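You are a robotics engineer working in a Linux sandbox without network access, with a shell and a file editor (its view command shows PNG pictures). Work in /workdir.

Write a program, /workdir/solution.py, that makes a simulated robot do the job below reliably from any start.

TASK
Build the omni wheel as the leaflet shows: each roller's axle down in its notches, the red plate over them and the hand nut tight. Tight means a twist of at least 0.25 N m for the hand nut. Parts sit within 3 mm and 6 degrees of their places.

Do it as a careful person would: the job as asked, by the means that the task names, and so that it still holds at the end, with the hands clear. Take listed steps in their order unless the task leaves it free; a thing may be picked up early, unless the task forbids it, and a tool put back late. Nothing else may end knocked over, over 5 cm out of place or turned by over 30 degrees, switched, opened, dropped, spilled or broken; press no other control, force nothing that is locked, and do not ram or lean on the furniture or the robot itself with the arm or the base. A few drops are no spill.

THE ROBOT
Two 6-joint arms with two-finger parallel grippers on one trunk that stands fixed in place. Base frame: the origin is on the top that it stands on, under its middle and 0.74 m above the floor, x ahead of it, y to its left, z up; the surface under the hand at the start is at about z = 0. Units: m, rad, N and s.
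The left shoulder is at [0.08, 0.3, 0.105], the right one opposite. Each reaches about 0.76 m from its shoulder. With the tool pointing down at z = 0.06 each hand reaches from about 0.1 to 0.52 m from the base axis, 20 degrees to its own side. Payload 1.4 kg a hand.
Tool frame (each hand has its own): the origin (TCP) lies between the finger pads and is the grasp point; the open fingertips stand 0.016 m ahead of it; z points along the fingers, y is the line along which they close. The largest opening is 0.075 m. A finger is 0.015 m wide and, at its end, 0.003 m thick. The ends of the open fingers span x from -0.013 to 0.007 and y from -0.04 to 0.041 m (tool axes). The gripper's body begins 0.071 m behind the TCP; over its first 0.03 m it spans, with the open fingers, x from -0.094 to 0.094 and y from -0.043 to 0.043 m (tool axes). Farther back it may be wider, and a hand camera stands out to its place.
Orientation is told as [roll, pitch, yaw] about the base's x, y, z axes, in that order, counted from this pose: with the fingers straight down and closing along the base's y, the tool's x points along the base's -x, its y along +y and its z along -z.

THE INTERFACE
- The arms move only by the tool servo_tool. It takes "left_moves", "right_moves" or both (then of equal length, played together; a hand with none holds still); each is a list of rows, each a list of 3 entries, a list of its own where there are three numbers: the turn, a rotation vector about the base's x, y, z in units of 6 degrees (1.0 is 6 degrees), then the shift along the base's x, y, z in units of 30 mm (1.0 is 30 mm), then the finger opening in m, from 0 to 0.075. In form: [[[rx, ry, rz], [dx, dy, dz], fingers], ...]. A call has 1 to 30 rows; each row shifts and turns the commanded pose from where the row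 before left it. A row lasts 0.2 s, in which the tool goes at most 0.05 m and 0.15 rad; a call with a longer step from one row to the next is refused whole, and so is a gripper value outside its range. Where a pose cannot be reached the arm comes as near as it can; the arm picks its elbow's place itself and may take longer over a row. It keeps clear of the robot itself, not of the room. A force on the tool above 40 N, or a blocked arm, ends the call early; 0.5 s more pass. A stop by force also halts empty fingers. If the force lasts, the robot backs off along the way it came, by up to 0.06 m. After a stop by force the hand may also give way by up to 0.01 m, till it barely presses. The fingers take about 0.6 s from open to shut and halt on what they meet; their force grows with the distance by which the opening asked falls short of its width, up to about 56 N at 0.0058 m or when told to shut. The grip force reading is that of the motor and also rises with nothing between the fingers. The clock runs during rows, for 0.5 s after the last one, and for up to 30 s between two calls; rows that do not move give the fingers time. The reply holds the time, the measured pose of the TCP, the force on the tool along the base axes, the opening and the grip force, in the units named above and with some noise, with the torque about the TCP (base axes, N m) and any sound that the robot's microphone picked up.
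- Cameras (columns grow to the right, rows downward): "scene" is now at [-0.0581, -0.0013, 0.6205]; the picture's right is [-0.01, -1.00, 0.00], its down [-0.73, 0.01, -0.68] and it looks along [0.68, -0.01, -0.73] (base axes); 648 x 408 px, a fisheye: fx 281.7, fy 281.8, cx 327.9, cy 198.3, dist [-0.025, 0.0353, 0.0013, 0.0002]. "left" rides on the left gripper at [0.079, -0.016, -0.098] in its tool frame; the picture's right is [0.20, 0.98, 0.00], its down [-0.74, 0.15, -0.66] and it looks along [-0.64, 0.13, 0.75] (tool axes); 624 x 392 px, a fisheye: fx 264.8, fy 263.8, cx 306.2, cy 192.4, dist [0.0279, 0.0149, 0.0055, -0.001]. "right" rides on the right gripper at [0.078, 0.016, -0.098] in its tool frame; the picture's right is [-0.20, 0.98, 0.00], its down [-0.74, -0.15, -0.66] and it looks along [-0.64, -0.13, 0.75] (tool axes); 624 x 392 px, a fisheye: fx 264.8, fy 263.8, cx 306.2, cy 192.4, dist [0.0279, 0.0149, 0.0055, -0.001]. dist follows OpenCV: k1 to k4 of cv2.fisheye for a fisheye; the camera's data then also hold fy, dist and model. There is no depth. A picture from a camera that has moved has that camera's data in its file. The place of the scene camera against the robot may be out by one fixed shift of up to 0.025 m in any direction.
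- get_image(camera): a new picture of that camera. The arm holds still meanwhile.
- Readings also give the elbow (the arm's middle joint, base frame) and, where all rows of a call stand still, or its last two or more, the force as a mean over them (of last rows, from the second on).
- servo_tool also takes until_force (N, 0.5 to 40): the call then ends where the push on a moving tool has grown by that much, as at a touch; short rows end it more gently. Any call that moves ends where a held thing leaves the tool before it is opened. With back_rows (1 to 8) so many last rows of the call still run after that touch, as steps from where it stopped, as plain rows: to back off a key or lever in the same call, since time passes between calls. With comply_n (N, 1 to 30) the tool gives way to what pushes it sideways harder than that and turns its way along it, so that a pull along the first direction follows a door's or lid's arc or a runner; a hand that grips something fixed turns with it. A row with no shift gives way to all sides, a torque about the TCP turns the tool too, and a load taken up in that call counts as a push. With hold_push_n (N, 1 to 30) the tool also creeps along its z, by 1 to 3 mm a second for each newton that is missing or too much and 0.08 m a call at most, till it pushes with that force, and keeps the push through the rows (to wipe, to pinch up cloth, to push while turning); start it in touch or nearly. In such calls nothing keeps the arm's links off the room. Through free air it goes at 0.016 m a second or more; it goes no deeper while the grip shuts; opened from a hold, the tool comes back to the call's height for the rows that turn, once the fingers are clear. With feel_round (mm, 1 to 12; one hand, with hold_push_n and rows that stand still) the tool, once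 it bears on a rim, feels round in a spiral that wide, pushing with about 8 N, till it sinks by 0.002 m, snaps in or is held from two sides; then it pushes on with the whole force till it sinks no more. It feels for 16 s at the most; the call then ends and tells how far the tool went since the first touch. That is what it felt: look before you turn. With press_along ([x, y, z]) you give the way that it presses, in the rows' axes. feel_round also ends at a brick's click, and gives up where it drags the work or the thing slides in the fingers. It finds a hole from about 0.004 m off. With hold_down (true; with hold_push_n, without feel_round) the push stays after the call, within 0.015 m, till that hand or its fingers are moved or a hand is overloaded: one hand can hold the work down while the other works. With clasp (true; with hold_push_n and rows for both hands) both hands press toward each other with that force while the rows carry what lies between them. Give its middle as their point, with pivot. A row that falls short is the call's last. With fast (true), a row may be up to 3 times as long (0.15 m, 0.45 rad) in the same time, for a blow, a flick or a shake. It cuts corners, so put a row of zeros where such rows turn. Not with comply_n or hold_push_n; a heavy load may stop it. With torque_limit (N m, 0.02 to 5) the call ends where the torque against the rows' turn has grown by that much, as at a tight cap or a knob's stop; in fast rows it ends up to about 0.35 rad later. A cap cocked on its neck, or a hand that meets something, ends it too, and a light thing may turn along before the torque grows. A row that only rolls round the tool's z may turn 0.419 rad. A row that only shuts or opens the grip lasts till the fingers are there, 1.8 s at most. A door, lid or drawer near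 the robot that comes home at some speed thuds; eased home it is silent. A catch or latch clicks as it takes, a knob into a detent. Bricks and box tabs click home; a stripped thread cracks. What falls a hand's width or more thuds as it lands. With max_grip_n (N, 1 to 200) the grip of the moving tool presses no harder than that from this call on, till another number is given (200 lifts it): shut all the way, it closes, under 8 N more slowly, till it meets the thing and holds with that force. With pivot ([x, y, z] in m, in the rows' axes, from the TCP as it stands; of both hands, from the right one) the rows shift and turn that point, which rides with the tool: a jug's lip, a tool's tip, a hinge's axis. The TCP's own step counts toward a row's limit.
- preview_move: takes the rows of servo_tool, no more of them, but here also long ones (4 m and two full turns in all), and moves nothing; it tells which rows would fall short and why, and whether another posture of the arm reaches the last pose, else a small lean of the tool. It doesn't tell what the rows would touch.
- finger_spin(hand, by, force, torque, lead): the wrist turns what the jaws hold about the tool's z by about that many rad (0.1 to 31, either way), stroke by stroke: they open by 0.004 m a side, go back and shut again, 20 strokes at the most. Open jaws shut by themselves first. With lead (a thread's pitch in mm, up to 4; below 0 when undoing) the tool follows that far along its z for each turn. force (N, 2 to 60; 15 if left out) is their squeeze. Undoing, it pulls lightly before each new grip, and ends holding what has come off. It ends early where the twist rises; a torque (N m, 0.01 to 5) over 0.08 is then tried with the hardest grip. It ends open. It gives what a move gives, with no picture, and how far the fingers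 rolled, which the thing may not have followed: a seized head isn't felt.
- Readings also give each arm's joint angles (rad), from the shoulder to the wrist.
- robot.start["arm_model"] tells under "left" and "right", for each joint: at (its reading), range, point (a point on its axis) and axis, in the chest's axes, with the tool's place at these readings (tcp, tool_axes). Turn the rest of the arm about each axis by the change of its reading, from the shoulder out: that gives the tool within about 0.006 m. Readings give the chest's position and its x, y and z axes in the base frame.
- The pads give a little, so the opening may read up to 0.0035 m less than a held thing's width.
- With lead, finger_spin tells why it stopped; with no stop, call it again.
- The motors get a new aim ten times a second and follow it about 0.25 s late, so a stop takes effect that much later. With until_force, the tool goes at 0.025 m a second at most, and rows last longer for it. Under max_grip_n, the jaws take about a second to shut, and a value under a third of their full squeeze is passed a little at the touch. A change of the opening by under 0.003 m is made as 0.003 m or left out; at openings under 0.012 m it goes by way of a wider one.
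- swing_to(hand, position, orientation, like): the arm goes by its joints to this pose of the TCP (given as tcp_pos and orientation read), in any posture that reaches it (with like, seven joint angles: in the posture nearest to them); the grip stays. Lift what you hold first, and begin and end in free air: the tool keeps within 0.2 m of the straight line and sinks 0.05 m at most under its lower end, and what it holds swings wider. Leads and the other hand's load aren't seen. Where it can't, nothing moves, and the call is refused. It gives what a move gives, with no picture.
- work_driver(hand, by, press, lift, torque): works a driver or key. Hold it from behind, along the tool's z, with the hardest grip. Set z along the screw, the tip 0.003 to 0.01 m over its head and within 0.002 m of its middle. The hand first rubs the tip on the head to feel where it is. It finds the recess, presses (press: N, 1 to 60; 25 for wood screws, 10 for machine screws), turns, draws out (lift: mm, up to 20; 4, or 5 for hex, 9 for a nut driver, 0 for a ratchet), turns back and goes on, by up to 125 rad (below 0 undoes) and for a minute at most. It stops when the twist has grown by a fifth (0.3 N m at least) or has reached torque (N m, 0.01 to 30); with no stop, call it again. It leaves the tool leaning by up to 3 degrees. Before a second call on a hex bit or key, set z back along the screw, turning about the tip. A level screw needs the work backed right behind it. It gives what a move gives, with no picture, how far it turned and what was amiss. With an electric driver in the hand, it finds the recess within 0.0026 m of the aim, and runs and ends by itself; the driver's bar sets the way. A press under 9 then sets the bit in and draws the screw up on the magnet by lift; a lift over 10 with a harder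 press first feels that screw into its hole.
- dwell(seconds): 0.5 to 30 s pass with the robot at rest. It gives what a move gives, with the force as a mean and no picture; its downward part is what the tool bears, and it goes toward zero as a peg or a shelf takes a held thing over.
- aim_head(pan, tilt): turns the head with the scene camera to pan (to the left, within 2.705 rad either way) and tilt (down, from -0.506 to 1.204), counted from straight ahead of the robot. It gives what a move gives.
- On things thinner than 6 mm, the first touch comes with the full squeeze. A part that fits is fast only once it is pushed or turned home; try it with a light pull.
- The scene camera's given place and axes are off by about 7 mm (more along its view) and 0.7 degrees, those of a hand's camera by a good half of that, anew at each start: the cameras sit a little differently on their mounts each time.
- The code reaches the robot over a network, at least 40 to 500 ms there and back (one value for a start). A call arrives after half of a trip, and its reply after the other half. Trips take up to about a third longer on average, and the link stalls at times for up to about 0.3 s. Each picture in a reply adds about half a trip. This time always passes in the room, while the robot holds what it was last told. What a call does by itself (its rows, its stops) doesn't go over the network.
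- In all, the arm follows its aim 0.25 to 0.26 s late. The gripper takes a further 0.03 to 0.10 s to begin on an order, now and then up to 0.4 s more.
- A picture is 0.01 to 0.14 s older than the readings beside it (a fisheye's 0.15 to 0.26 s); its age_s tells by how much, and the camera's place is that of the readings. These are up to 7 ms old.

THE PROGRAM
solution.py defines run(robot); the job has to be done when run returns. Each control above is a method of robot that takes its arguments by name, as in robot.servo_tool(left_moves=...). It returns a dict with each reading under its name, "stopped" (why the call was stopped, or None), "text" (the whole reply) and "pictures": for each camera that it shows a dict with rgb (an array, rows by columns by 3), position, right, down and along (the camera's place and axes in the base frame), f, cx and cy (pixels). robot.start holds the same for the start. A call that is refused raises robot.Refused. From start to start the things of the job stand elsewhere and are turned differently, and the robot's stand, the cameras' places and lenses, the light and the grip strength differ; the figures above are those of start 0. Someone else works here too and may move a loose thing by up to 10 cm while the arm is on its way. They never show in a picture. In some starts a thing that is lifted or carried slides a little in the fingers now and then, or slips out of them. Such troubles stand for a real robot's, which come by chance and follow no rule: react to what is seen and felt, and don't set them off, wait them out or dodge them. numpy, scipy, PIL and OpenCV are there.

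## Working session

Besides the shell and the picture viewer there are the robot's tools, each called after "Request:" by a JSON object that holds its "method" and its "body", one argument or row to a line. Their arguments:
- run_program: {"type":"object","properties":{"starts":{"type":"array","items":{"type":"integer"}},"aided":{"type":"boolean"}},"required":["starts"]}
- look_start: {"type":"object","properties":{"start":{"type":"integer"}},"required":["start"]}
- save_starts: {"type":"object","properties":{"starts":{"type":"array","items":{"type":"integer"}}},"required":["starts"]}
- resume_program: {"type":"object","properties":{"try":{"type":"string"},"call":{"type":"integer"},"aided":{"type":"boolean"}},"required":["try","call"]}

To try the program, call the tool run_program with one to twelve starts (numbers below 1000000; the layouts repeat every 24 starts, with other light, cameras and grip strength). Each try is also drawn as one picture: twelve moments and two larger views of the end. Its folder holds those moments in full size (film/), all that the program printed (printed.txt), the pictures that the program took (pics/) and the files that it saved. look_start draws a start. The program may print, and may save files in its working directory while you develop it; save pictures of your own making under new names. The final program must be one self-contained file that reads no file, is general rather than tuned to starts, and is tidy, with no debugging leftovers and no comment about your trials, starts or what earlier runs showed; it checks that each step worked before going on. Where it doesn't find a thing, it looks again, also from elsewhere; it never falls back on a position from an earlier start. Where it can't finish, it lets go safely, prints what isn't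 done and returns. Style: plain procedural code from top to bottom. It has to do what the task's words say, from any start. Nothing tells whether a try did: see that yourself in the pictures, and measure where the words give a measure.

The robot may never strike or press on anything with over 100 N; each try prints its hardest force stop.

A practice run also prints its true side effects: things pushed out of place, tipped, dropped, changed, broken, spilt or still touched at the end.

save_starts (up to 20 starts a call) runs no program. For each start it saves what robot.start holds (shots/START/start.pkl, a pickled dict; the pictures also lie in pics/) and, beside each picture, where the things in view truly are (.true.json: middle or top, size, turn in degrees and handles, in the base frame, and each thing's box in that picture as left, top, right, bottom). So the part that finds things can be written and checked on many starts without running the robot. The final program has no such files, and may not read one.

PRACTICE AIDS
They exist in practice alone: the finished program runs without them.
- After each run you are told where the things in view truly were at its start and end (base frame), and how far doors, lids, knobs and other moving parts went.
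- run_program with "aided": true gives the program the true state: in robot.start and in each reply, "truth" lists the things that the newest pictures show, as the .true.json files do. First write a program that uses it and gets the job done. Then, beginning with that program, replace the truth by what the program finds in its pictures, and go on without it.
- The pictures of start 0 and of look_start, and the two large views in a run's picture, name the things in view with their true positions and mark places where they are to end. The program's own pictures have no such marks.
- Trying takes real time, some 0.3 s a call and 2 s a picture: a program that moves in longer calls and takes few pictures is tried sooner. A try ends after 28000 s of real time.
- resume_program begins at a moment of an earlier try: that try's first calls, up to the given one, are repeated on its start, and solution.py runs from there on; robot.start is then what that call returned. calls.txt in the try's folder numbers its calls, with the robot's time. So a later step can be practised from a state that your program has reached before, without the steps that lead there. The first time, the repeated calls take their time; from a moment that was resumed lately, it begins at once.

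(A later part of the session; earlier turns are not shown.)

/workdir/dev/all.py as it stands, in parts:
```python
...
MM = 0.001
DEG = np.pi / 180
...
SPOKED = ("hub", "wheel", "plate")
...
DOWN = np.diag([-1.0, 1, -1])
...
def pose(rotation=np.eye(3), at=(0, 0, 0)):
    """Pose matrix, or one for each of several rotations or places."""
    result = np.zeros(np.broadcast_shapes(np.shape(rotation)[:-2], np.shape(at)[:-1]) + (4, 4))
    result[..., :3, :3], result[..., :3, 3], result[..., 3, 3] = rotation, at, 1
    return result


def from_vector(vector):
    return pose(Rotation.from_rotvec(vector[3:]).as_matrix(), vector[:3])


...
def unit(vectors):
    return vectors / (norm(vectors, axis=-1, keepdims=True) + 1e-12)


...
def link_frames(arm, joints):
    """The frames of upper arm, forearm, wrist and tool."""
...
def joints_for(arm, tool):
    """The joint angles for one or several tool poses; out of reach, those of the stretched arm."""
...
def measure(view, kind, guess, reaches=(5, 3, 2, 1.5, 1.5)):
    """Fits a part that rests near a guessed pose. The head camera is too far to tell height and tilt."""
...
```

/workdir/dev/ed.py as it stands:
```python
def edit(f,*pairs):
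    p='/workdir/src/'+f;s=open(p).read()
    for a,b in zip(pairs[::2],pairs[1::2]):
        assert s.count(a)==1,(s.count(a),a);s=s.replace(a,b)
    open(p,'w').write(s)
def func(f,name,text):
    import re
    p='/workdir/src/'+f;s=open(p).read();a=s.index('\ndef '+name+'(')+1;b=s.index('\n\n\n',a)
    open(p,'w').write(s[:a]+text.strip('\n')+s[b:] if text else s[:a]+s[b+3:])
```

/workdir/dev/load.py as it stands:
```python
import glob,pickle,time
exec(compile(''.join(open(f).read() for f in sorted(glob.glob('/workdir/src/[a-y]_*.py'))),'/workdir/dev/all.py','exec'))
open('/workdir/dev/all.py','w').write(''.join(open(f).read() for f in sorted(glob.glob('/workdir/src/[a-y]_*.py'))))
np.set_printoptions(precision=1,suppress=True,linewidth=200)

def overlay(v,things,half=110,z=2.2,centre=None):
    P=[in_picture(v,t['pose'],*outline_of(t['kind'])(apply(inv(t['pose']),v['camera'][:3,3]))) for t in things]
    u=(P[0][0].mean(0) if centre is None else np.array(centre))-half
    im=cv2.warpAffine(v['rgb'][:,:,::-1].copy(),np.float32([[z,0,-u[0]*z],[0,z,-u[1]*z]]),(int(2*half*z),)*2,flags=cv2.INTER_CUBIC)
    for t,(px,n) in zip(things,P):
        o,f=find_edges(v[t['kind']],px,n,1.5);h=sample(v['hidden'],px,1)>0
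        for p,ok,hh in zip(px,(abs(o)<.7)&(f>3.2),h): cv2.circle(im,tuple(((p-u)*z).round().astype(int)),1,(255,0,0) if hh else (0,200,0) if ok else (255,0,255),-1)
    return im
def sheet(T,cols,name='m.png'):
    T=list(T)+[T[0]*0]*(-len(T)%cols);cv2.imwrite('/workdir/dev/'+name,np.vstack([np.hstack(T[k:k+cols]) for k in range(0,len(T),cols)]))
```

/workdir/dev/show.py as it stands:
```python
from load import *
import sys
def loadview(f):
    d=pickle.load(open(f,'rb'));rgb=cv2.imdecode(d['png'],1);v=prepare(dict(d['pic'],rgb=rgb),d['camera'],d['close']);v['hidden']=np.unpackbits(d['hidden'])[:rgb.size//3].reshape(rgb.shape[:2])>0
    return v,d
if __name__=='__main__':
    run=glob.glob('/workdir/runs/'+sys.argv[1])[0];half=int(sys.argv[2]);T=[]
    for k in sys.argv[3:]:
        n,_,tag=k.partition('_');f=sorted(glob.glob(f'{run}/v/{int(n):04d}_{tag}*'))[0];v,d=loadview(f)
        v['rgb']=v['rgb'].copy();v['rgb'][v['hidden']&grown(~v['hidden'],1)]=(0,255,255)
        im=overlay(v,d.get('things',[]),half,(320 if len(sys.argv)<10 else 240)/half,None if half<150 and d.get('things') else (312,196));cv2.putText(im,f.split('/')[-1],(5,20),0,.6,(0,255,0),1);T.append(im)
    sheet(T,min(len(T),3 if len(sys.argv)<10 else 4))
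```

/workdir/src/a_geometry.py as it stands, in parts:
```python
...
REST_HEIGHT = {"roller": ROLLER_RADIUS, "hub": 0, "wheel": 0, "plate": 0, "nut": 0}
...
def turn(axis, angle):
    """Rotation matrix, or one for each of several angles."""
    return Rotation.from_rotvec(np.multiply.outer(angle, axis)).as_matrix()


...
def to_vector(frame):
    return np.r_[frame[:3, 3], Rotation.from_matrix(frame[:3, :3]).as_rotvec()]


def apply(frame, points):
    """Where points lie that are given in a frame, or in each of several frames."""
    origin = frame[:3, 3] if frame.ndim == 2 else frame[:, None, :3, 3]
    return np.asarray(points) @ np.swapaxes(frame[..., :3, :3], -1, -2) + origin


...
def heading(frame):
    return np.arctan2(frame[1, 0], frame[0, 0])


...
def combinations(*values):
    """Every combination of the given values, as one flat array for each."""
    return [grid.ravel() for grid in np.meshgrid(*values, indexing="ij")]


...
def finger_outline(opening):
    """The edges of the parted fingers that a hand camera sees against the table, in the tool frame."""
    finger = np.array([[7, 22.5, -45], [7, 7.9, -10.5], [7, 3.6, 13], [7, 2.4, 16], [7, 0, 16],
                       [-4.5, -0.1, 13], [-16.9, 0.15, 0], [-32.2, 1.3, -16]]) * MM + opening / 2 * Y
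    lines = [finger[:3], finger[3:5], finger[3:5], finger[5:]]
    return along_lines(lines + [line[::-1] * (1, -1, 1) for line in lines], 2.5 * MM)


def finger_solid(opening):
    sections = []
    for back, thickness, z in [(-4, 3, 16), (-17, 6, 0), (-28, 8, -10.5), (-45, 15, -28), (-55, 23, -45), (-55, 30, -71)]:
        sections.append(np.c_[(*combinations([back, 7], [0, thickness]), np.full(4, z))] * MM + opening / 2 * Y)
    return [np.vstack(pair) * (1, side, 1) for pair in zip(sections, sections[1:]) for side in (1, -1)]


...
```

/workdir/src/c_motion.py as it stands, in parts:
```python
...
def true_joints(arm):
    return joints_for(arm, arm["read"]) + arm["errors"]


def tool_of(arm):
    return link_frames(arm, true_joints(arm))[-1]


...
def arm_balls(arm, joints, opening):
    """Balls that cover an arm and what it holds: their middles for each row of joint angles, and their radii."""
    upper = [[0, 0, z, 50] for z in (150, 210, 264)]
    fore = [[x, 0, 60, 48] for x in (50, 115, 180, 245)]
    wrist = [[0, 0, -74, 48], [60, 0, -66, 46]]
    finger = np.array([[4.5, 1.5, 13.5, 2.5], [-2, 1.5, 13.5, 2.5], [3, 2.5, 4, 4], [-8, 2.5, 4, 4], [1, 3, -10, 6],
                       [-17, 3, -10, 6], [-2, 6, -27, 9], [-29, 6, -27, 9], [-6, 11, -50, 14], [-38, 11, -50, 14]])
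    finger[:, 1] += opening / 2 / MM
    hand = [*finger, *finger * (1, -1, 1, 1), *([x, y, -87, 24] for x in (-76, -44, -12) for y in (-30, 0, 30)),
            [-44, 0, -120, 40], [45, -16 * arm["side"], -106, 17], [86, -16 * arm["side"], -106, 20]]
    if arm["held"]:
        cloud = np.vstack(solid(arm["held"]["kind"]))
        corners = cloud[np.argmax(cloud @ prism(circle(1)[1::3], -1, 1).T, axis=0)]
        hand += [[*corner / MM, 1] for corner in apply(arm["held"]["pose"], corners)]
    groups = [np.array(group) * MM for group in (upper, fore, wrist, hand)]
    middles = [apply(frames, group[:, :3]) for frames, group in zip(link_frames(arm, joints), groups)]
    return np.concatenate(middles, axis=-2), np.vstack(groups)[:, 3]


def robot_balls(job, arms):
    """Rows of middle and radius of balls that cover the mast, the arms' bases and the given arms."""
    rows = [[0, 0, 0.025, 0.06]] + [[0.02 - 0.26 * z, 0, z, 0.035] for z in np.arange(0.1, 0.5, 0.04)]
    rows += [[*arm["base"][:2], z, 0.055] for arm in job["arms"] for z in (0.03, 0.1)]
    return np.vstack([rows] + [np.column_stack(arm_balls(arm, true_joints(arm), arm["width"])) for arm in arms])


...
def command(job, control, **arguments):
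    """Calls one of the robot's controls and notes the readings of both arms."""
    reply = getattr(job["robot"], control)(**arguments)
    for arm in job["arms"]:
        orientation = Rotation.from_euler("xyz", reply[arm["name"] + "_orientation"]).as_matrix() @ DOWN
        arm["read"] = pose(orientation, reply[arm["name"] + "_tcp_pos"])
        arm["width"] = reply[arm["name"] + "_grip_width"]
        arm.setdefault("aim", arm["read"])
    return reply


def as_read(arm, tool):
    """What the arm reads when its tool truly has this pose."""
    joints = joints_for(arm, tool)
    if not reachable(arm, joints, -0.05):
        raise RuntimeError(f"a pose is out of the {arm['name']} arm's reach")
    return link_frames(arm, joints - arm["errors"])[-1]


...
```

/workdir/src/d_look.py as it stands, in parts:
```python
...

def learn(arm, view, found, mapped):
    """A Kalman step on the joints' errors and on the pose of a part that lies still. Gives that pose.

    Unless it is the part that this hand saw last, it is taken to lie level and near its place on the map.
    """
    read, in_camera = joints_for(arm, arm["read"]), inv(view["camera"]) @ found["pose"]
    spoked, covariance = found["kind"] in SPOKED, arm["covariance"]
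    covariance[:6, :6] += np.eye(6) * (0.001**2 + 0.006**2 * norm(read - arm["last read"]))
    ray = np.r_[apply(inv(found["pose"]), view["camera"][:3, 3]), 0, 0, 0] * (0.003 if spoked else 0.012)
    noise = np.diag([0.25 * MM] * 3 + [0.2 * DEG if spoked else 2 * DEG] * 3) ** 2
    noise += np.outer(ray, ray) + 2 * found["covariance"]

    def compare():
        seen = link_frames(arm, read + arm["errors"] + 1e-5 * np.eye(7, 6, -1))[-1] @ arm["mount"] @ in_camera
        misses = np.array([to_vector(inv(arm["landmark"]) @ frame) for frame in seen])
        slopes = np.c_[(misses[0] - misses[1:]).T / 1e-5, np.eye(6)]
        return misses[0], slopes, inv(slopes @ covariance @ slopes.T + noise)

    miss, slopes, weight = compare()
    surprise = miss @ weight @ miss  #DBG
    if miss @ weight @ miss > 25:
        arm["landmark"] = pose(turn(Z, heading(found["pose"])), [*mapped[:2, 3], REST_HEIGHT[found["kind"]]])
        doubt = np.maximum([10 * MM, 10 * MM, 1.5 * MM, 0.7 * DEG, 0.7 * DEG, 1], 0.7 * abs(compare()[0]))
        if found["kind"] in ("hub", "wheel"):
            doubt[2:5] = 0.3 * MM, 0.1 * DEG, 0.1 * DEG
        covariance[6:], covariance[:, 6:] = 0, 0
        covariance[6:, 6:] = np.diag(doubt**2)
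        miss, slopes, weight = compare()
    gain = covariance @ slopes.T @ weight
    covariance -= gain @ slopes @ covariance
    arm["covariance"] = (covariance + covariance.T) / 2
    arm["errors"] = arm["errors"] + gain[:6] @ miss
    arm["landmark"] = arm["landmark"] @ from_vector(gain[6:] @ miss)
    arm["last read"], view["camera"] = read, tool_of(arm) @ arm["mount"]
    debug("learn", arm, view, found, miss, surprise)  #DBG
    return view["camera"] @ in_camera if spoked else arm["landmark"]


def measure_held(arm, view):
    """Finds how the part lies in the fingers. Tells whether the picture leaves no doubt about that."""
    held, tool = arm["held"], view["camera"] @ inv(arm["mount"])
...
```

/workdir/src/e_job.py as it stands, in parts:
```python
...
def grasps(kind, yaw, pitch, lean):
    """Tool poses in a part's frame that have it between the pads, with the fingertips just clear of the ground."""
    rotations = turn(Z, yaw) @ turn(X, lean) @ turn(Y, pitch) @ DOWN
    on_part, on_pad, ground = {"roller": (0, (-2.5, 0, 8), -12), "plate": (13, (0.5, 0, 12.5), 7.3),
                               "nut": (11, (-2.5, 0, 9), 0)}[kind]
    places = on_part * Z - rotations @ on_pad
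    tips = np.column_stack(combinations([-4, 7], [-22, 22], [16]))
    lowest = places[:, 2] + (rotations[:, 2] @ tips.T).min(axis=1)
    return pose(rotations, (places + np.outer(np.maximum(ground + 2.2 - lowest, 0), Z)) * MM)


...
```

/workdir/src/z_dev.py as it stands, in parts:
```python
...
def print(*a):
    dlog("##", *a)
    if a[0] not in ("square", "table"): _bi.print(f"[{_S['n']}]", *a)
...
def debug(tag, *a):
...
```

```bash
cd /workdir/dev; cat > t_arm3.py <<'E'
from load import *
from scipy.optimize import least_squares
for f in sorted(glob.glob('arm_0*.pkl')):
    arm,D=pickle.load(open(f,'rb'));K=np.array([d[0] in SPOKED for d in D]);Q=np.array([d[1] for d in D]);M=np.array([d[2] for d in D]);P=np.array([d[3] for d in D])
    print(f)
    for name,use in [('none',[]),('joints',range(6)),('tool',range(6,12)),('joints+toolshift',range(9)),('both',range(12))]:
        use=list(use)
        def model(x):
            p=np.zeros(12);p[use]=x
            return link_frames(arm,Q+p[:6])[-1]@from_vector(p[6:])@M
        def res(x):
            T=model(x);return np.r_[((T[:,:3,3]-P)/MM).ravel(),(T[K][:,:2,2]/DEG*2).ravel(),np.array(x)*np.array([20]*6+[100]*3+[20]*3)[use]]
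        x=least_squares(res,np.zeros(len(use))).x if use else []
        T=model(x);s=np.array([1/DEG]*6+[1000]*3+[1/DEG]*3)[use]
        print('  ',name,'rms spoked',np.sqrt(((T[K,:3,3]-P[K])**2).mean(0))/MM,np.sqrt((T[K][:,:2,2]**2).mean(0))/DEG,'roller',np.sqrt(((T[~K,:3,3]-P[~K])**2).mean(0))/MM,x*s)
E
python t_arm3.py
```

```text
arm_014_start21.pkl
   none rms spoked [4.7 9.9 4. ] [2.  2.3] roller [ 8.5 12.2  8.2] []
   joints rms spoked [1.5 2.1 1.9] [0.2 0.3] roller [3.9 4.3 1.8] [-1.3  1.8 -1.2  2.1 -0.   2.8]
   tool rms spoked [4.  7.7 2.6] [1.5 2. ] roller [7.5 9.9 4.8] [ 2.3 -6.7  3.5 -0.5  1.5 -2.3]
   joints+toolshift rms spoked [1.3 1.8 1.6] [0.1 0.2] roller [3.3 4.3 1.4] [-1.3  1.7 -2.   3.3  0.1  2.5 -1.7 -0.9  4.7]
   both rms spoked [1.3 1.8 1.6] [0.2 0.2] roller [3.3 4.3 1.4] [-1.3  1.7 -2.   3.3  0.   1.3 -1.7 -1.9  4.7 -0.1 -0.  -1.2]
arm_019_start0.pkl
   none rms spoked [2.5 1.7 4.3] [1.4 0.4] roller [1.6 1.1 4.3] []
   joints rms spoked [1.2 0.9 1.2] [0.8 0.5] roller [1.9 2.5 5.8] [ 0.3  0.3  0.4 -1.  -0.6  0.2]
   tool rms spoked [2.3 1.2 1.4] [1.5 0.4] roller [2.2 1.9 5.5] [-1.3 -0.6  3.1 -0.1 -0.1  0. ]
   joints+toolshift rms spoked [0.9 1.  1.2] [0.8 0.4] roller [2.  2.5 5.8] [ 0.3  0.3  0.4 -0.9 -0.7  0.6 -0.3  0.8  0.2]
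   both rms spoked [0.9 1.  1.2] [0.7 0.3] roller [2.  2.6 5.8] [ 0.3  0.3  0.3 -0.9 -0.7  0.3 -0.4  0.2  0.2 -0.4  0.1 -0.3]
arm_019_start12.pkl
   none rms spoked [2.7 2.7 2.2] [1.6 0.5] roller [1.6 2.9 1.5] []
   joints rms spoked [1.6 1.5 1.1] [0.6 0.3] roller [2.2 2.  1.5] [-0.3 -0.4  0.6 -1.1  0.1 -1.7]
   tool rms spoked [1.4 1.2 1.2] [1.1 0.6] roller [1.9 1.4 1.5] [-2.2 -0.   1.  -0.4 -0.6  2.1]
   joints+toolshift rms spoked [0.8 0.9 1. ] [0.6 0.3] roller [2.8 1.4 1.5] [-0.2 -0.4  1.7 -2.2  0.1 -2.2 -2.  -0.7 -4.7]
   both rms spoked [0.8 0.9 0.9] [0.6 0.3] roller [2.8 1.4 1.5] [-0.2 -0.4  1.6 -2.1  0.  -1.1 -1.9 -0.1 -4.6 -0.3 -0.1  1.1]
arm_019_start2.pkl
   none rms spoked [ 7.  10.4  0.9] [4.5 1.9] roller [ 3.9 16.   0.9] []
   joints rms spoked [3.7 7.  1.5] [0.9 0.7] roller [1.2 6.2 9.2] [ 1.6  3.6 -1.3  1.6  0.3  4.2]
   tool rms spoked [2.9 4.1 1. ] [1.7 1.4] roller [2.2 8.4 2. ] [ 5.  -0.2  2.3  1.2  4.  -6. ]
   joints+toolshift rms spoked [2.9 4.4 1.9] [1.1 0.8] roller [ 2.4  3.7 11.7] [  0.3   5.2   0.9  -2.5   0.3   9.8   9.    8.1 -14.7]
   both rms spoked [2.6 4.2 1.4] [1.1 1. ] roller [2.6 3.  7.2] [  0.8   2.8   2.9  -4.2  -0.    4.4   6.3   3.8 -17.3   0.5   3.   -4.7]
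arm_019_start20.pkl
   none rms spoked [2.1 2.3 2.1] [0.5 1.7] roller [1.7 2.2 3.5] []
   joints rms spoked [1.1 1.6 0.6] [0.4 0.4] roller [0.7 1.9 3.4] [-0.7  0.4 -0.5  0.4  1.6 -0.8]
   tool rms spoked [1.2 1.4 1.7] [0.5 1.2] roller [1.2 2.2 3.6] [-1.3  0.5  0.4 -1.1  0.1  1.1]
   joints+toolshift rms spoked [0.7 1.  0.5] [0.5 0.4] roller [0.7 2.  3.4] [-0.7  0.4  0.  -0.1  1.6 -0.9 -1.5 -0.2 -2.2]
   both rms spoked [0.7 1.  0.5] [0.5 0.3] roller [0.7 1.9 3.4] [-0.7  0.4  0.2 -0.2  1.5 -0.4 -1.6 -0.1 -2.6 -0.3  0.1  0.4]
arm_019_start22.pkl
   none rms spoked [11.3  5.9  9.8] [3.2 3.3] roller [10.   6.1  8.1] []
   joints rms spoked [2.1 2.  1.4] [0.5 0.7] roller [4.1 4.  6.1] [-2.4 -0.7  1.2 -0.6  5.1 -0.1]
   tool rms spoked [8.6 4.3 8.2] [2.7 2.7] roller [6.1 3.8 9.3] [-1.   5.   2.  -2.7 -1.   0.4]
   joints+toolshift rms spoked [1.  0.9 1.4] [0.4 0.6] roller [4.2 3.6 6.4] [-2.5 -0.8  1.5 -0.7  5.   0.9 -2.2  2.1 -0.9]
   both rms spoked [1.  0.9 1.4] [0.3 0.5] roller [4.2 3.6 6.4] [-2.4 -0.9  1.6 -0.8  4.9  0.4 -2.3  1.3 -0.9 -0.4  0.1 -0.5]
arm_019_start7.pkl
   none rms spoked [4.1 3.4 2.5] [1.3 2. ] roller [3.6 1.6 4. ] []
   joints rms spoked [1.3 2.2 1. ] [0.2 0.3] roller [2.9 1.2 3.2] [ 1.2 -0.6  0.6 -0.8 -2.   1. ]
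   tool rms spoked [1.6 1.6 2.1] [1.2 1.5] roller [3.7 1.8 4. ] [-2.  -1.6  0.2  1.2 -0.  -2. ]
   joints+toolshift rms spoked [1.  1.2 1. ] [0.3 0.3] roller [3.2 1.4 3.2] [ 1.  -0.9  0.   0.1 -2.   1.1 -1.6  0.4  3.8]
   both rms spoked [1.  1.3 0.9] [0.2 0.3] roller [3.2 1.5 3.2] [ 1.  -0.9  0.1  0.  -2.1  0.6 -1.7 -0.1  3.7 -0.1  0.1 -0.6]
```

```bash
cd /workdir/dev; cat > t1.py <<'E'
from load import *
np.set_printoptions(precision=4)
for s in (0,2,7,22):
    d=pickle.load(open(f'../shots/{s}/start.pkl','rb'));m=d['arm_model']['right']
    print(s,d['chest position'],[ (j['point']) for j in m['joints']] if 'joints' in m else m)
np.set_printoptions(precision=1)
arm,D=pickle.load(open('arm_019_start2.pkl','rb'))
for k,q,M,P in D[:18]:
    T=link_frames(arm,q)[-1]@M;print(k,q/DEG,(T[:3,3]-P)/MM,T[:2,2]/DEG)
E
python t1.py
```

```text
0 [0.0001, 0.0001, 0.105] {'at': [0.00663, 0.45169, 0.0, 1.28631, 1.43047, 1.56696, 0.0075], 'range': [[-2.58309, 3.01942], [-1.53589, 2.05949], [0.0, 0.0], [0.03491, 3.05433], [-1.53589, 1.53589], [0.03491, 3.10669], [-2.05949, 2.05949]], 'point': [[0.06, -0.3, -0.0409], [0.08, -0.2998, 0.0], [0.08, -0.2998, 0.0], [0.1952, -0.2991, 0.2376], [0.4468, -0.2974, 0.2559], [0.4843, -0.2972, 0.1809], [0.4439, -0.2973, 0.1467]], 'axis': [[0.0, 0.0, 1.0], [-0.0067, 1.0, 0.0], [0.0, 0.0, 0.0], [-0.0067, 1.0, 0.0], [-0.0067, 1.0, 0.0], [-0.9996, -0.0067, 0.027], [-0.027, 0.0037, -0.9996]], 'slides': [False, False, False, False, False, False, False], 'tcp': [0.3963, -0.2968, 0.0169], 'tool_axes': [[-0.9996, 0.0008, 0.027], [0.0009, 1.0, 0.0037], [-0.027, 0.0037, -0.9996]]}
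2 [0.0, -0.0, 0.105] {'at': [0.00663, 0.44384, 0.0, 1.28421, 1.42419, 1.56713, 0.00925], 'range': [[-2.58309, 3.01942], [-1.53589, 2.05949], [0.0, 0.0], [0.03491, 3.05433], [-1.53589, 1.53589], [0.03491, 3.10669], [-2.05949, 2.05949]], 'point': [[0.06, -0.3, -0.0409], [0.08, -0.2998, 0.0], [0.08, -0.2998, 0.0], [0.1934, -0.2991, 0.2385], [0.4447, -0.2974, 0.2594], [0.4834, -0.2972, 0.1849], [0.4436, -0.2973, 0.1501]], 'axis': [[0.0, 0.0, 1.0], [-0.0067, 1.0, 0.0], [0.0, 0.0, 0.0], [-0.0067, 1.0, 0.0], [-0.0067, 1.0, 0.0], [-0.9999, -0.0067, 0.0106], [-0.0106, 0.0035, -0.9999]], 'slides': [False, False, False, False, False, False, False], 'tcp': [0.3982, -0.2967, 0.0195], 'tool_axes': [[-0.9999, 0.0025, 0.0107], [0.0026, 1.0, 0.0035], [-0.0106, 0.0035, -0.9999]]}
7 [0.0001, -0.0002, 0.1049] {'at': [-1.08158, 0.37141, 0.0, 1.39975, 1.35996, 1.58319, -1.07792], 'range': [[-2.58309, 3.01942], [-1.53589, 2.05949], [0.0, 0.0], [0.03491, 3.05433], [-1.53589, 1.53589], [0.03491, 3.10669], [-2.05949, 2.05949]], 'point': [[0.06, -0.3, -0.0409], [0.0694, -0.3176, 0.0], [0.0694, -0.3176, 0.0], [0.1144, -0.4022, 0.246], [0.2329, -0.6247, 0.2561], [0.2518, -0.6603, 0.1825], [0.233, -0.6259, 0.1468]], 'axis': [[0.0, 0.0, 1.0], [0.8827, 0.4699, 0.0], [0.0, 0.0, 0.0], [0.8827, 0.4699, 0.0], [0.8827, 0.4699, 0.0], [-0.4699, 0.8827, -0.0105], [-0.006, -0.0151, -0.9999]], 'slides': [False, False, False, False, False, False, False], 'tcp': [0.1882, -0.6277, 0.0161], 'tool_axes': [[-1.0, 0.0039, 0.006], [0.0038, 0.9999, -0.0152], [-0.006, -0.0151, -0.9999]]}
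22 [-0.0001, -0.0001, 0.1052] {'at': [0.00785, 0.45309, 0.0, 1.28421, 1.431, 1.5804, 0.00593], 'range': [[-2.58309, 3.01942], [-1.53589, 2.05949], [0.0, 0.0], [0.03491, 3.05433], [-1.53589, 1.53589], [0.03491, 3.10669], [-2.05949, 2.05949]], 'point': [[0.06, -0.3, -0.0409], [0.08, -0.2998, 0.0], [0.08, -0.2998, 0.0], [0.1955, -0.2989, 0.2374], [0.4471, -0.2969, 0.256], [0.4846, -0.2967, 0.181], [0.4442, -0.2973, 0.1468]], 'axis': [[0.0, 0.0, 1.0], [-0.0079, 1.0, 0.0], [0.0, 0.0, 0.0], [-0.0079, 1.0, 0.0], [-0.0079, 1.0, 0.0], [-0.9996, -0.0079, 0.0265], [-0.0264, -0.0099, -0.9996]], 'slides': [False, False, False, False, False, False, False], 'tcp': [0.3968, -0.2987, 0.017], 'tool_axes': [[-0.9997, -0.0019, 0.0264], [-0.0022, 1.0, -0.0098], [-0.0264, -0.0099, -0.9996]]}
hub [ 49.9 -28.2  42.  -18.2   0.1  38.8] [-5.8 19.5  0.9] [-3.4 -4.5]
hub [-20.4 -29.9  41.9 -17.8  -0.  -42.1] [  9.9 -10.9   1.5] [-4.2  2.2]
hub [-20.2 -29.5  42.  -17.4  -0.2 -43. ] [  9.2 -10.8   1.1] [-4.   2.3]
roller [-27.2   4.4  21.1 -30.2  -0.6 -57.7] [  4.6 -15.5   0.3] [-3.4  1.8]
roller [-28.9   3.6  22.9 -30.4  -0.6 -52.1] [  4.3 -17.    1.1] [-4.   3.1]
roller [-29.1   4.7  28.  -37.4  -0.6 -51.7] [  2.4 -15.5   1.1] [-3.8  3.2]
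hub [  5.1 -21.3  43.5 -24.8   0.3 -67.6] [4.9 4.9 0.2] [-4.4  0.1]
hub [  6.4 -20.1  49.5 -32.    0.6 -68.4] [2.4 5.9 0.1] [-4.4 -0.2]
hub [  6.2 -18.4  53.2 -37.3   0.8 -69. ] [ 0.7  5.8 -0.5] [-4.4 -0.1]
hub [  6.  -21.7  44.1 -24.7   0.8 -68.7] [4.3 5.3 0.6] [-4.2 -0. ]
hub [ 22.1 -20.9  37.4 -20.4  -0.3   3.6] [ 2.9 11.5 -0.3] [-4.8 -1.8]
hub [-13.1 -26.7  40.3 -18.7  -0.4 -35. ] [ 9.9 -6.5  1. ] [-4.5  1.6]
hub [ 21.2 -21.   37.4 -20.4  -0.5   4.1] [ 3.2 11.1 -0.2] [-4.9 -1.6]
hub [-13.5 -26.7  40.5 -19.   -0.5 -35.2] [ 9.5 -6.6  0.8] [-4.4  1.6]
hub [ 21.5 -21.4  37.8 -20.7  -0.3   3.9] [ 2.9 10.9 -0.1] [-4.8 -1.7]
hub [-20.1 -29.6  42.  -17.6  -0.5 -43.5] [  9.8 -10.7   1.4] [-4.2  2.1]
hub [ 21.  -20.7  37.6 -20.7  -0.4   4.3] [ 3.  10.2 -0.5] [-4.8 -1.7]
hub [-20.4 -29.6  41.9 -17.6  -0.2 -43.7] [  9.4 -11.1   1.3] [-4.1  2.3]
```

```bash
cd /workdir/dev; cat > t_arm3.py <<'E'
from load import *
from scipy.optimize import least_squares
for f in sorted(glob.glob('arm_0*.pkl')):
    arm,D=pickle.load(open(f,'rb'));K=np.array([d[0] in SPOKED for d in D]);Q=np.array([d[1] for d in D]);M=np.array([d[2] for d in D]);P=np.array([d[3] for d in D])
    d=pickle.load(open('../shots/%s/start.pkl'%f.split('start')[1][:-4],'rb'));T0=pose(Rotation.from_euler('xyz',d['right_orientation']).as_matrix()@DOWN,d['right_tcp_pos']);q0=joints_for(arm,T0)
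    print(f,T0[:3,3]/MM,P[K][-1]/MM)
    for name,use in [('joints',range(6)),('joints+base',range(9)),('joints+base+tool',range(12))]:
        use=list(use)
        def model(x,Q=Q,M=M):
            p=np.zeros(12);p[use]=x
            return pose(at=p[6:9])@link_frames(arm,Q+p[:6])[-1]@pose(at=p[9:])@M
        def res(x):
            T=model(x);return np.r_[((T[:,:3,3]-P)/MM*np.where(K[:,None],1,[.7,.7,.3])).ravel(),(T[K][:,:2,2]/DEG*3).ravel(),np.array(x)*np.array([20]*6+[50]*3+[500]*3)[use]]
        x=least_squares(res,np.zeros(len(use))).x if use else []
        T=model(x);s=np.array([1/DEG]*6+[1000]*6)[use]
        print('  ',name,'rms',np.sqrt(((T[K,:3,3]-P[K])**2).mean(0))/MM,np.sqrt((T[K][:,:2,2]**2).mean(0))/DEG,'roller',np.sqrt(((T[~K,:3,3]-P[~K])**2).mean(0))/MM,x*s,'at start',(model(x,q0,np.eye(4))-T0)[:3,3]/MM)
E
python t_arm3.py
```

```text
arm_014_start21.pkl [ 398.1 -296.6  121.5] [272. -79.   0.]
   joints rms [1.4 2.1 1.9] [0.1 0.2] roller [3.8 4.5 2.6] [-1.4  2.2 -1.6  2.4  0.1  2.9] at start [ -3.2 -10.   -4.1]
   joints+base rms [1.3 1.7 1. ] [0.2 0.2] roller [2.  1.7 1.7] [-0.3  0.5 -1.3  3.9  0.1  3.   9.3  0.8 -8.4] at start [-1.4 -2.7 -2.5]
   joints+base+tool rms [0.4 0.8 0.8] [0.2 0.1] roller [0.8 1.2 3.1] [-0.1 -0.2  0.1  3.1  0.1  3.  11.7  2.  -8.2 -2.5 -0.2 -3. ] at start [ 1.3 -0.6 -2. ]
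arm_019_start0.pkl [ 396.5 -296.8  121.8] [163. -96.   0.]
   joints rms [1.3 1.2 1. ] [0.6 0.5] roller [2.2 3.  6.5] [ 0.5  0.3  0.6 -1.2 -0.9  0.2] at start [ 3.   0.4 -4.8]
   joints+base rms [1.1 1.2 1.1] [0.5 0.5] roller [1.8 2.5 6.5] [ 0.2  0.1 -0.8  0.3 -1.   0.2 -1.8  0.4 -6.8] at start [-0.2 -1.4 -4.1]
   joints+base+tool rms [0.8 1.2 1.1] [0.5 0.5] roller [1.7 2.5 6.5] [ 0.1 -0.1 -0.2 -0.1 -1.   0.8 -1.6  1.7 -7.2 -0.6  1.3 -2.6] at start [ 0.1 -0.1 -3.7]
arm_019_start12.pkl [ 188.5 -627.   121.1] [ 610. -584.    0.]
   joints rms [1.7 1.5 1.3] [0.4 0.3] roller [2.4 2.1 1.8] [-0.4 -0.6  0.8 -1.3  0.2 -1.9] at start [-0.7 -0.9 -0.2]
   joints+base rms [1.2 1.2 0.6] [0.3 0.3] roller [1.3 1.  1.7] [-0.2 -0.  -0.6 -0.7  0.2 -1.8 -5.2 -0.5 -3.4] at start [-3.1 -3.9 -1.2]
   joints+base+tool rms [0.6 0.8 0.7] [0.3 0.3] roller [1.4 1.1 1.6] [-0.1 -0.1  0.1 -1.2  0.2 -2.3 -4.6 -0.6 -4.  -1.5 -1.1 -2.8] at start [-0.8 -4.  -1.1]
arm_019_start2.pkl [ 398.2 -296.8  124.4] [ 172. -274.    0.]
   joints rms [3.2 7.1 1.5] [0.3 0.4] roller [ 1.5  8.2 13.6] [ 1.1  4.9 -1.7  1.6  0.4  4.1] at start [  1.1   4.4 -19.9]
   joints+base rms [0.5 0.9 0.2] [0.3 0.3] roller [1.6 1.4 3.1] [ 0.1  0.   0.3  4.4  0.4  3.7 21.3  2.1 -4. ] at start [ 1.6  0.6 -1. ]
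   joints+base+tool rms [0.3 0.3 0.3] [0.3 0.3] roller [1.1 1.  1. ] [ 0.  -0.9  1.3  4.4  0.3  4.5 23.3  2.7 -2.5 -2.3  1.5 -0.4] at start [1.9 2.  2.4]
arm_019_start20.pkl [ 396.7 -296.5  122.1] [ 591. -605.    0.]
   joints rms [1.1 1.6 0.6] [0.3 0.4] roller [0.7 2.  3.6] [-0.8  0.2 -0.2  0.   1.7 -0.9] at start [ 0.6  1.  -0.3]
   joints+base rms [1.1 1.6 0.6] [0.3 0.4] roller [0.9 1.6 3.8] [-0.6  0.1 -0.8  0.7  1.7 -0.9 -0.  -1.  -3.3] at start [ 0.   0.8 -0.4]
   joints+base+tool rms [0.6 0.9 0.7] [0.3 0.4] roller [0.6 1.4 4. ] [-0.6 -0.1 -0.2  0.3  1.7 -0.9  0.3 -1.7 -4.7 -1.7 -0.1 -2.8] at start [ 1.4  0.4 -0.5]
arm_019_start22.pkl [ 396.8 -298.8  122.1] [ 259. -131.    0.]
   joints rms [2.4 1.9 1.1] [0.5 0.5] roller [4.3 4.1 7.2] [-2.2 -0.4  1.2 -0.6  4.9 -0. ] at start [-2.   1.2 -1.9]
   joints+base rms [1.3 1.3 1.2] [0.5 0.5] roller [2.1 2.1 7.9] [-0.8  0.4 -0.7  0.4  4.9 -0.1 -0.1 -9.  -4.5] at start [ 1.1  0.7 -3.5]
   joints+base+tool rms [0.7 0.7 1. ] [0.4 0.5] roller [1.5 1.9 7.8] [-0.9 -0.2  0.3  0.   4.8  0.7  2.  -6.7 -3.9 -2.1  1.7 -1. ] at start [ 2.7  2.9 -2.2]
arm_019_start7.pkl [ 188.2 -627.6  121.3] [ 311. -254.    0.]
   joints rms [1.2 2.1 0.7] [0.2 0.3] roller [3.2 1.4 3.7] [ 1.3 -0.4  0.5 -0.9 -2.1  0.9] at start [ 2.7 -2.1  1.6]
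   joints+base rms [1.2 2.  0.8] [0.2 0.3] roller [1.4 1.7 3.5] [ 0.7 -0.7 -0.4  0.2 -2.1  0.9 -0.8  2.6 -5.1] at start [-1.8  0.4  2.1]
   joints+base+tool rms [0.7 0.7 0.8] [0.2 0.3] roller [2.1 1.7 3.5] [ 0.5 -1.1  0.3 -0.  -2.1  0.7  0.   3.7 -6.  -2.6 -0.2 -1.7] at start [-0.8  2.7  2.4]
```

```bash
cd /workdir/dev; cat > t_arm3.py <<'E'
from load import *
from scipy.optimize import least_squares
for f in sorted(glob.glob('arm_0*.pkl')):
    arm,D=pickle.load(open(f,'rb'));K=np.array([d[0] in SPOKED for d in D]);Q=np.array([d[1] for d in D]);M=np.array([d[2] for d in D]);P=np.array([d[3] for d in D])
    d=pickle.load(open('../shots/%s/start.pkl'%f.split('start')[1][:-4],'rb'));T0=pose(Rotation.from_euler('xyz',d['right_orientation']).as_matrix()@DOWN,d['right_tcp_pos']);q0=joints_for(arm,T0)
    print(f);R=link_frames(arm,Q)[-1]
    for name in 'AB':
        def model(p,R=R,M=M):
            if name=='A': return pose(at=p[6:9])@link_frames(arm,joints_for(arm,R)+p[:6])[-1]@pose(at=p[9:])@M
            return link_frames(arm,joints_for(arm,pose(at=p[6:9])@R)+p[:6])[-1]@pose(at=p[9:])@M
        def res(x):
            T=model(x);return np.r_[((T[:,:3,3]-P)/MM*np.where(K[:,None],1,[.7,.7,.3])).ravel(),(T[K][:,:2,2]/DEG*3).ravel(),np.array(x)*np.array([100]*3+[20]*3+[50]*3+[500]*3),(model(x,T0,np.eye(4))-T0)[:3,3]/MM]
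        x=least_squares(res,np.zeros(12),loss='soft_l1').x
        T=model(x);s=np.array([1/DEG]*6+[1000]*6)
        print('  ',name,'rms',np.sqrt(((T[K,:3,3]-P[K])**2).mean(0))/MM,np.sqrt((T[K][:,:2,2]**2).mean(0))/DEG,'roller',np.median(abs(T[~K,:3,3]-P[~K]),0)/MM,x*s,'at start',(model(x,T0,np.eye(4))-T0)[:3,3]/MM)
E
python t_arm3.py
```

```text
arm_014_start21.pkl
   A rms [0.4 0.8 0.8] [0.2 0.1] roller [0.7 0.8 2.7] [-0.1 -0.2  0.1  3.1  0.1  3.  11.7  2.2 -8.3 -2.6 -0.2 -2.8] at start [ 1.  -0.6 -1.9]
   B rms [0.4 0.8 0.8] [0.2 0.1] roller [0.7 0.7 2.7] [-0.1 -0.3  0.3  3.   0.   3.  12.1  2.4 -7.6 -2.5 -0.2 -2.7] at start [ 1.2 -0.6 -1.8]
arm_019_start0.pkl
   A rms [0.7 1.2 1.1] [0.5 0.5] roller [1.1 2.7 3.4] [ 0.1 -0.1 -0.1 -0.2 -1.   0.7 -1.6  1.5 -6.5 -0.6  1.2 -2.1] at start [ 0.4 -0.1 -3.7]
   B rms [0.7 1.2 1.1] [0.5 0.5] roller [1.2 2.7 3.4] [ 0.1 -0.1 -0.  -0.3 -1.   0.7 -1.6  1.6 -6.3 -0.6  1.2 -2.3] at start [ 0.4 -0.1 -3.7]
arm_019_start12.pkl
   A rms [0.6 0.7 0.8] [0.3 0.3] roller [0.8 0.9 1.5] [-0.1 -0.3  0.2 -1.2  0.3 -2.3 -4.2 -0.6 -4.2 -1.6 -1.  -2.9] at start [-0.7 -3.4 -0.7]
   B rms [0.6 0.7 0.8] [0.3 0.3] roller [0.8 0.9 1.5] [-0.1 -0.3  0.2 -1.2  0.3 -2.3 -4.1 -0.6 -3.9 -1.7 -1.  -3. ] at start [-0.6 -3.5 -0.7]
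arm_019_start2.pkl
   A rms [0.3 0.4 0.2] [0.3 0.3] roller [1.1 2.1 1.7] [-0.2 -0.5  0.5  4.9  0.4  4.3 22.4  2.8 -4.7 -1.6  1.1  0. ] at start [1.6 0.5 1.1]
   B rms [0.2 1.  0.3] [0.3 0.6] roller [1.7 1.3 1.8] [-0.1 -0.5  0.5  4.7  0.5  4.1 23.6  2.5 -4.7  0.2  0.4 -0.1] at start [1.8 0.1 1. ]
arm_019_start20.pkl
   A rms [0.6 0.9 0.7] [0.3 0.4] roller [0.4 1.2 3.2] [-0.6 -0.1 -0.2  0.3  1.7 -0.8  0.2 -1.6 -4.8 -1.6 -0.1 -2.9] at start [ 1.3  0.4 -0.5]
   B rms [0.6 0.9 0.7] [0.3 0.4] roller [0.4 1.1 3.2] [-0.5 -0.1 -0.1  0.3  1.7 -0.8  0.3 -1.6 -4.5 -1.6 -0.1 -2.9] at start [ 1.4  0.4 -0.5]
arm_019_start22.pkl
   A rms [0.5 0.7 1. ] [0.4 0.5] roller [1.2 1.2 7. ] [-1.2 -0.3  0.1  0.3  4.9  0.5  1.2 -6.2 -5.1 -2.   1.4 -0.9] at start [ 1.7  2.  -2. ]
   B rms [0.5 0.7 1. ] [0.4 0.5] roller [1.2 1.3 7. ] [-1.1 -0.3  0.1  0.4  4.9  0.5  1.2 -6.4 -5.1 -2.   1.4 -0.8] at start [ 1.6  2.  -2.1]
arm_019_start7.pkl
   A rms [0.6 0.7 0.6] [0.2 0.3] roller [2.3 1.4 3.4] [ 0.6 -0.9  0.6 -0.5 -2.1  0.7 -0.3  3.1 -2.9 -2.6 -0.2 -0.8] at start [-0.1  1.2  1.9]
   B rms [0.6 0.7 0.6] [0.2 0.3] roller [2.3 1.3 3.4] [ 0.6 -0.8  0.6 -0.5 -2.1  0.7 -0.3  3.2 -2.7 -2.6 -0.2 -0.8] at start [-0.1  1.3  1.8]
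```

```bash
cd /workdir/dev; cp -r ../src ../src_v1; cat > e1.py <<'E'
from ed import *
edit('a_geometry.py',
'''    finger = np.array([[7, 22.5, -45], [7, 7.9, -10.5], [7, 3.6, 13], [7, 2.4, 16], [7, 0, 16],
                       [-4.5, -0.1, 13], [-16.9, 0.15, 0], [-32.2, 1.3, -16]]) * MM + opening / 2 * Y''',
'''    finger = np.array([[5, 22.5, -45], [5, 7.9, -10.5], [5, 3.6, 13], [5, 2.4, 16], [5, 0, 16],
                       [-6.5, -0.1, 13], [-18.9, 0.15, 0], [-34.2, 1.3, -16]]) * MM + opening / 2 * Y''',
'''[(-4, 3, 16), (-17, 6, 0), (-28, 8, -10.5), (-45, 15, -28), (-55, 23, -45), (-55, 30, -71)]''',
'''[(-6, 3, 16), (-19, 6, 0), (-30, 8, -10.5), (-47, 15, -28), (-57, 23, -45), (-57, 30, -71)]''',
'combinations([back, 7]','combinations([back, 5]')
edit('c_motion.py',
'''    return joints_for(arm, arm["read"]) + arm["errors"]''','''    return joints_for(arm["stated"], arm["read"]) + arm["errors"]''',
'''    finger = np.array([[4.5, 1.5, 13.5, 2.5], [-2, 1.5, 13.5, 2.5], [3, 2.5, 4, 4], [-8, 2.5, 4, 4], [1, 3, -10, 6],
                       [-17, 3, -10, 6], [-2, 6, -27, 9], [-29, 6, -27, 9], [-6, 11, -50, 14], [-38, 11, -50, 14]])''',
'''    finger = np.array([[2.5, 1.5, 13.5, 2.5], [-4, 1.5, 13.5, 2.5], [1, 2.5, 4, 4], [-10, 2.5, 4, 4], [-1, 3, -10, 6],
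                       [-19, 3, -10, 6], [-4, 6, -27, 9], [-31, 6, -27, 9], [-8, 11, -50, 14], [-40, 11, -50, 14]])''',
'''[[*arm["base"][:2], z, 0.055]''','''[[*arm["stated"]["base"][:2], z, 0.055]''',
'''    return link_frames(arm, joints - arm["errors"])[-1]''','''    return link_frames(arm["stated"], joints - arm["errors"])[-1]''',
'''        arm.setdefault("aim", arm["read"])''','''        arm.setdefault("aim", arm["read"])
        arm.setdefault("home", arm["read"])''')
edit('e_job.py','''{"roller": (0, (-2.5, 0, 8), -12), "plate": (13, (0.5, 0, 12.5), 7.3),
                               "nut": (11, (-2.5, 0, 9), 0)}''','''{"roller": (0, (-4.5, 0, 8), -12), "plate": (13, (-1.5, 0, 12.5), 7.3),
                               "nut": (11, (-4.5, 0, 9), 0)}''','combinations([-4, 7], [-22','combinations([-6, 5], [-22')
func('d_look.py','learn','''
def learn(arm, view, found, mapped):
    """A Kalman step on the joints' errors and on the pose of a part that lies still. Gives that pose.

    Unless it is the part that this hand saw last, it is taken to lie level and near its place on the map.
    Where the arm began, the place of its tool is taken as read. A small part's size says little about its distance.
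    """
    read, home = joints_for(arm["stated"], np.array([arm["read"], arm["home"]]))
    spoked, covariance = found["kind"] in SPOKED, arm["covariance"]
    covariance[:6, :6] += np.eye(6) * (0.001**2 + DRIFT**2 * norm(read - arm["last read"]))
    ray = np.r_[apply(inv(found["pose"]), view["camera"][:3, 3]), 0, 0, 0] * (0.003 if spoked else RAY)
    noise = np.diag([0.25 * MM] * 3 + [0.2 * DEG if spoked else 2 * DEG] * 3) ** 2
    noise += np.outer(ray, ray) + 2 * found["covariance"]
    in_tool = arm["mount"] @ inv(view["camera"]) @ found["pose"]

    def offset(errors):
        return arm["home"][:3, 3] - link_frames(arm["stated"], home + errors)[-1][..., :3, 3]

    def compare():
        errors = arm["errors"] + 1e-5 * np.eye(7, 6, -1)
        seen = pose(at=offset(errors)) @ link_frames(arm["stated"], read + errors)[-1] @ in_tool
        misses = np.array([to_vector(inv(arm["landmark"]) @ frame) for frame in seen])
        slopes = np.c_[(misses[0] - misses[1:]).T / 1e-5, np.eye(6)]
        return misses[0], slopes, inv(slopes @ covariance @ slopes.T + noise)

    miss, slopes, weight = compare()
    surprise = miss @ weight @ miss  #DBG
    if miss @ weight @ miss > 25:
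        arm["landmark"] = pose(turn(Z, heading(found["pose"])), [*mapped[:2, 3], REST_HEIGHT[found["kind"]]])
        miss = compare()[0]
        unsure = np.r_[0, 0, abs(ray[2]), 0, 0, 0]
        doubt = np.maximum([10 * MM, 10 * MM, 0.5 * MM, 0.7 * DEG, 0.7 * DEG, 1], abs(miss) - unsure)
        if found["kind"] in ("hub", "wheel"):
            doubt[2:5] = 0.3 * MM, 0.1 * DEG, 0.1 * DEG
        covariance[6:], covariance[:, 6:] = 0, 0
        covariance[6:, 6:] = np.diag(doubt**2)
        miss, slopes, weight = compare()
    gain = covariance @ slopes.T @ weight
    covariance -= gain @ slopes @ covariance
    arm["covariance"] = (covariance + covariance.T) / 2
    arm["errors"] = arm["errors"] + gain[:6] @ miss
    arm["base"] = arm["stated"]["base"] + offset(arm["errors"])
    arm["landmark"] = arm["landmark"] @ from_vector(gain[6:] @ miss)
    arm["last read"], view["camera"] = read, tool_of(arm) @ arm["mount"]
    debug("learn", arm, view, found, miss, surprise)  #DBG
    return tool_of(arm) @ in_tool if spoked else arm["landmark"]
''')
E
python e1.py
cat > t_rep0.py <<'E'
from show import *
for run in sorted(glob.glob('/workdir/runs/019_*'))+sorted(glob.glob('/workdir/runs/014_*')):
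    D=[]
    for f in sorted(glob.glob(run+'/v/*_learn.pkl')+glob.glob(run+'/v/*_held.pkl'),key=lambda f:(f.split('/')[-1][:4],'held' in f)):
        v,d=loadview(f);t=d['things'][0];arm=d['arm']
        if arm['name']!='right': continue
        m=measure(v,t['kind'],t['pose'],(3,2,1.5,1.5)) if 'learn' in f else t
        c=[x for x in d['truth'] if x['name'].endswith(t['kind'])]
        if not c: continue
        c=min(c,key=lambda x:norm(x['centre']-m['pose'][:3,3]))
        D.append(dict(f=f,held='held' in f,read=arm['read'],mount=pose(at=-2*MM*X)@arm['mount'],m=m,inc=inv(v['camera'])@m['pose'],true=c))
    pickle.dump(D,open('rep_%s.pkl'%run.split('/')[-1],'wb'))
E
python t_rep0.py; sed -n 178,190p ../runs/019_start7/calls.txt | cut -c1-200;  awk -F'[][]' '$2>=176 && $2<=182' ../runs/019_start7/dbg.txt | cut -c1-160
```

```text
178 316.3 s get_image
179 317.7 s servo_tool
180 317.9 s get_image
181 320.9 s servo_tool
182 321.0 s get_image
183 325.3 s servo_tool
184 325.5 s get_image
185 328.6 s servo_tool
186 328.8 s get_image
187 330.9 s servo_tool
188 331.1 s get_image
189 332.7 s servo_tool
190 332.9 s get_image
[176] learn roller fit 0.96 seen 1.00 sur 2 miss [-0.5  1.5  1.5 -1.3 -1.6  0.3] err [ 0.5 -0.9  1.  -1.  -1.9 -0.2] at [ 555.3 -439.7   11.9   -0.1   -0.3   20
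[177]   > servo r 10 [  3.2   2.8 -21. ]  t 316.1 [ 549.9 -442.2   21.1] F [0.3, -1.0, 0.6] Tz 0.01 w 0.0386 
[177] lag [-0.1 -2.1  4.1] [-0.3 -0.2 -0.1]
[179]   > servo r 2 [0. 0. 0.]  t 317.7 [ 549.9 -442.1   21. ] F [-1.4, 0.4, 0.8] Tz 0.0 w 0.0223 
[181]   > servo r 11 [-8.6 -5.  53.3]  t 320.9 [ 539.9 -445.5   65.9] F [0.0, 1.1, -1.1] Tz -0.02 w 0.0223 
[181] lag [-1.5 -0.3 -4.6] [ 0.1  0.6 -0.1]
[182] held roller fit 0.88/0.21 seen 0.59 [-3.4 -0.6 15.2] axis [-54.5  -0.7  17.6] was [-1.5  1.9 13. ] at [ 548.2 -445.1   55.4] ([0.545, -0.442, 0.056], -159
```

```bash
cd /workdir/dev; cat > t_rep.py <<'E'
import load
from load import *
import sys
def go(show):
  A=[]
  for f in sorted(glob.glob('rep_0*.pkl')):
    D=pickle.load(open(f,'rb'))
    d=pickle.load(open('../shots/%s/start.pkl'%f.split('start')[1][:-4],'rb'));T0=pose(Rotation.from_euler('xyz',d['right_orientation']).as_matrix()@DOWN,d['right_tcp_pos'])
    b=np.array([.06,-.3,0]);arm={'base':b,'stated':{'base':b},'home':T0,'errors':np.zeros(6),'covariance':np.diag([.01]*3+[.045]*3+[0]*6)**2,'landmark':pose(),'last read':np.zeros(6)}
    kin=None;out=[];S=[];last=None
    for x in D:
        arm['read'],arm['mount']=x['read'],x['mount'];cam=tool_of(arm)@arm['mount'];m=dict(x['m'],pose=cam@x['inc']);c=np.array(x['true']['centre'])
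        if not x['held']:
            v={'camera':cam};learn(arm,v,m,c+[.002,-.002,0]);last=x
        elif m['kind']=='roller':
            ray=unit(x['inc'][:3,3])
            if last['m']['kind']=='roller':
                kin=(c[2]-cam[2,3])/(cam[:3,:3]@ray)[2];out.append([norm(c-b),kin,[],[],ray])
            elif out:
                cam=inv(last['inc']);true=(c[2]-cam[2,3])/(cam[:3,:3]@ray)[2]
                if norm(ray-out[-1][4])<.008 and c[2]<.045: out[-1][2].append(true);out[-1][3].append(norm(x['inc'][:3,3])*.991-true)
    o=np.array([[r*100,(k-np.mean(t))/MM,np.mean(s)/MM,np.mean(t)/MM] for r,k,t,s,_ in out if t])
    if show: print(f,'\n r',o[:,0],'\n kin',o[:,1],'\n size',o[:,2],'\n depth',o[:,3])
    A.append(o)
  A=np.vstack(A);print(load.RAY,load.DRIFT,'mean',A.mean(0),'sd',A.std(0),np.polyfit(A[:,0],A[:,1],1)*10)
load.debug=lambda *a:0
for load.RAY,load.DRIFT in [(.012,.006),(.05,.006),(.15,.006),(.05,.003),(.15,.003)]: go(0)
go(1)
E
python t_rep.py
```

```text
Traceback (most recent call last):
  File "/workdir/dev/t_rep.py", line 27, in <module>
    for load.RAY,load.DRIFT in [(.012,.006),(.05,.006),(.15,.006),(.05,.003),(.15,.003)]: go(0)
                                                                                          ~~^^^
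  File "/workdir/dev/t_rep.py", line 14, in go
    v={'camera':cam};learn(arm,v,m,c+[.002,-.002,0]);last=x
                     ~~~~~^^^^^^^^^^^^^^^^^^^^^^^^^^
  File "/workdir/dev/all.py", line 884, in learn
    arm["landmark"] = pose(turn(Z, heading(found["pose"])), [*mapped[:2, 3], REST_HEIGHT[found["kind"]]])
                                                              ~~~~~~^^^^^^^
IndexError: too many indices for array: array is 1-dimensional, but 2 were indexed
```

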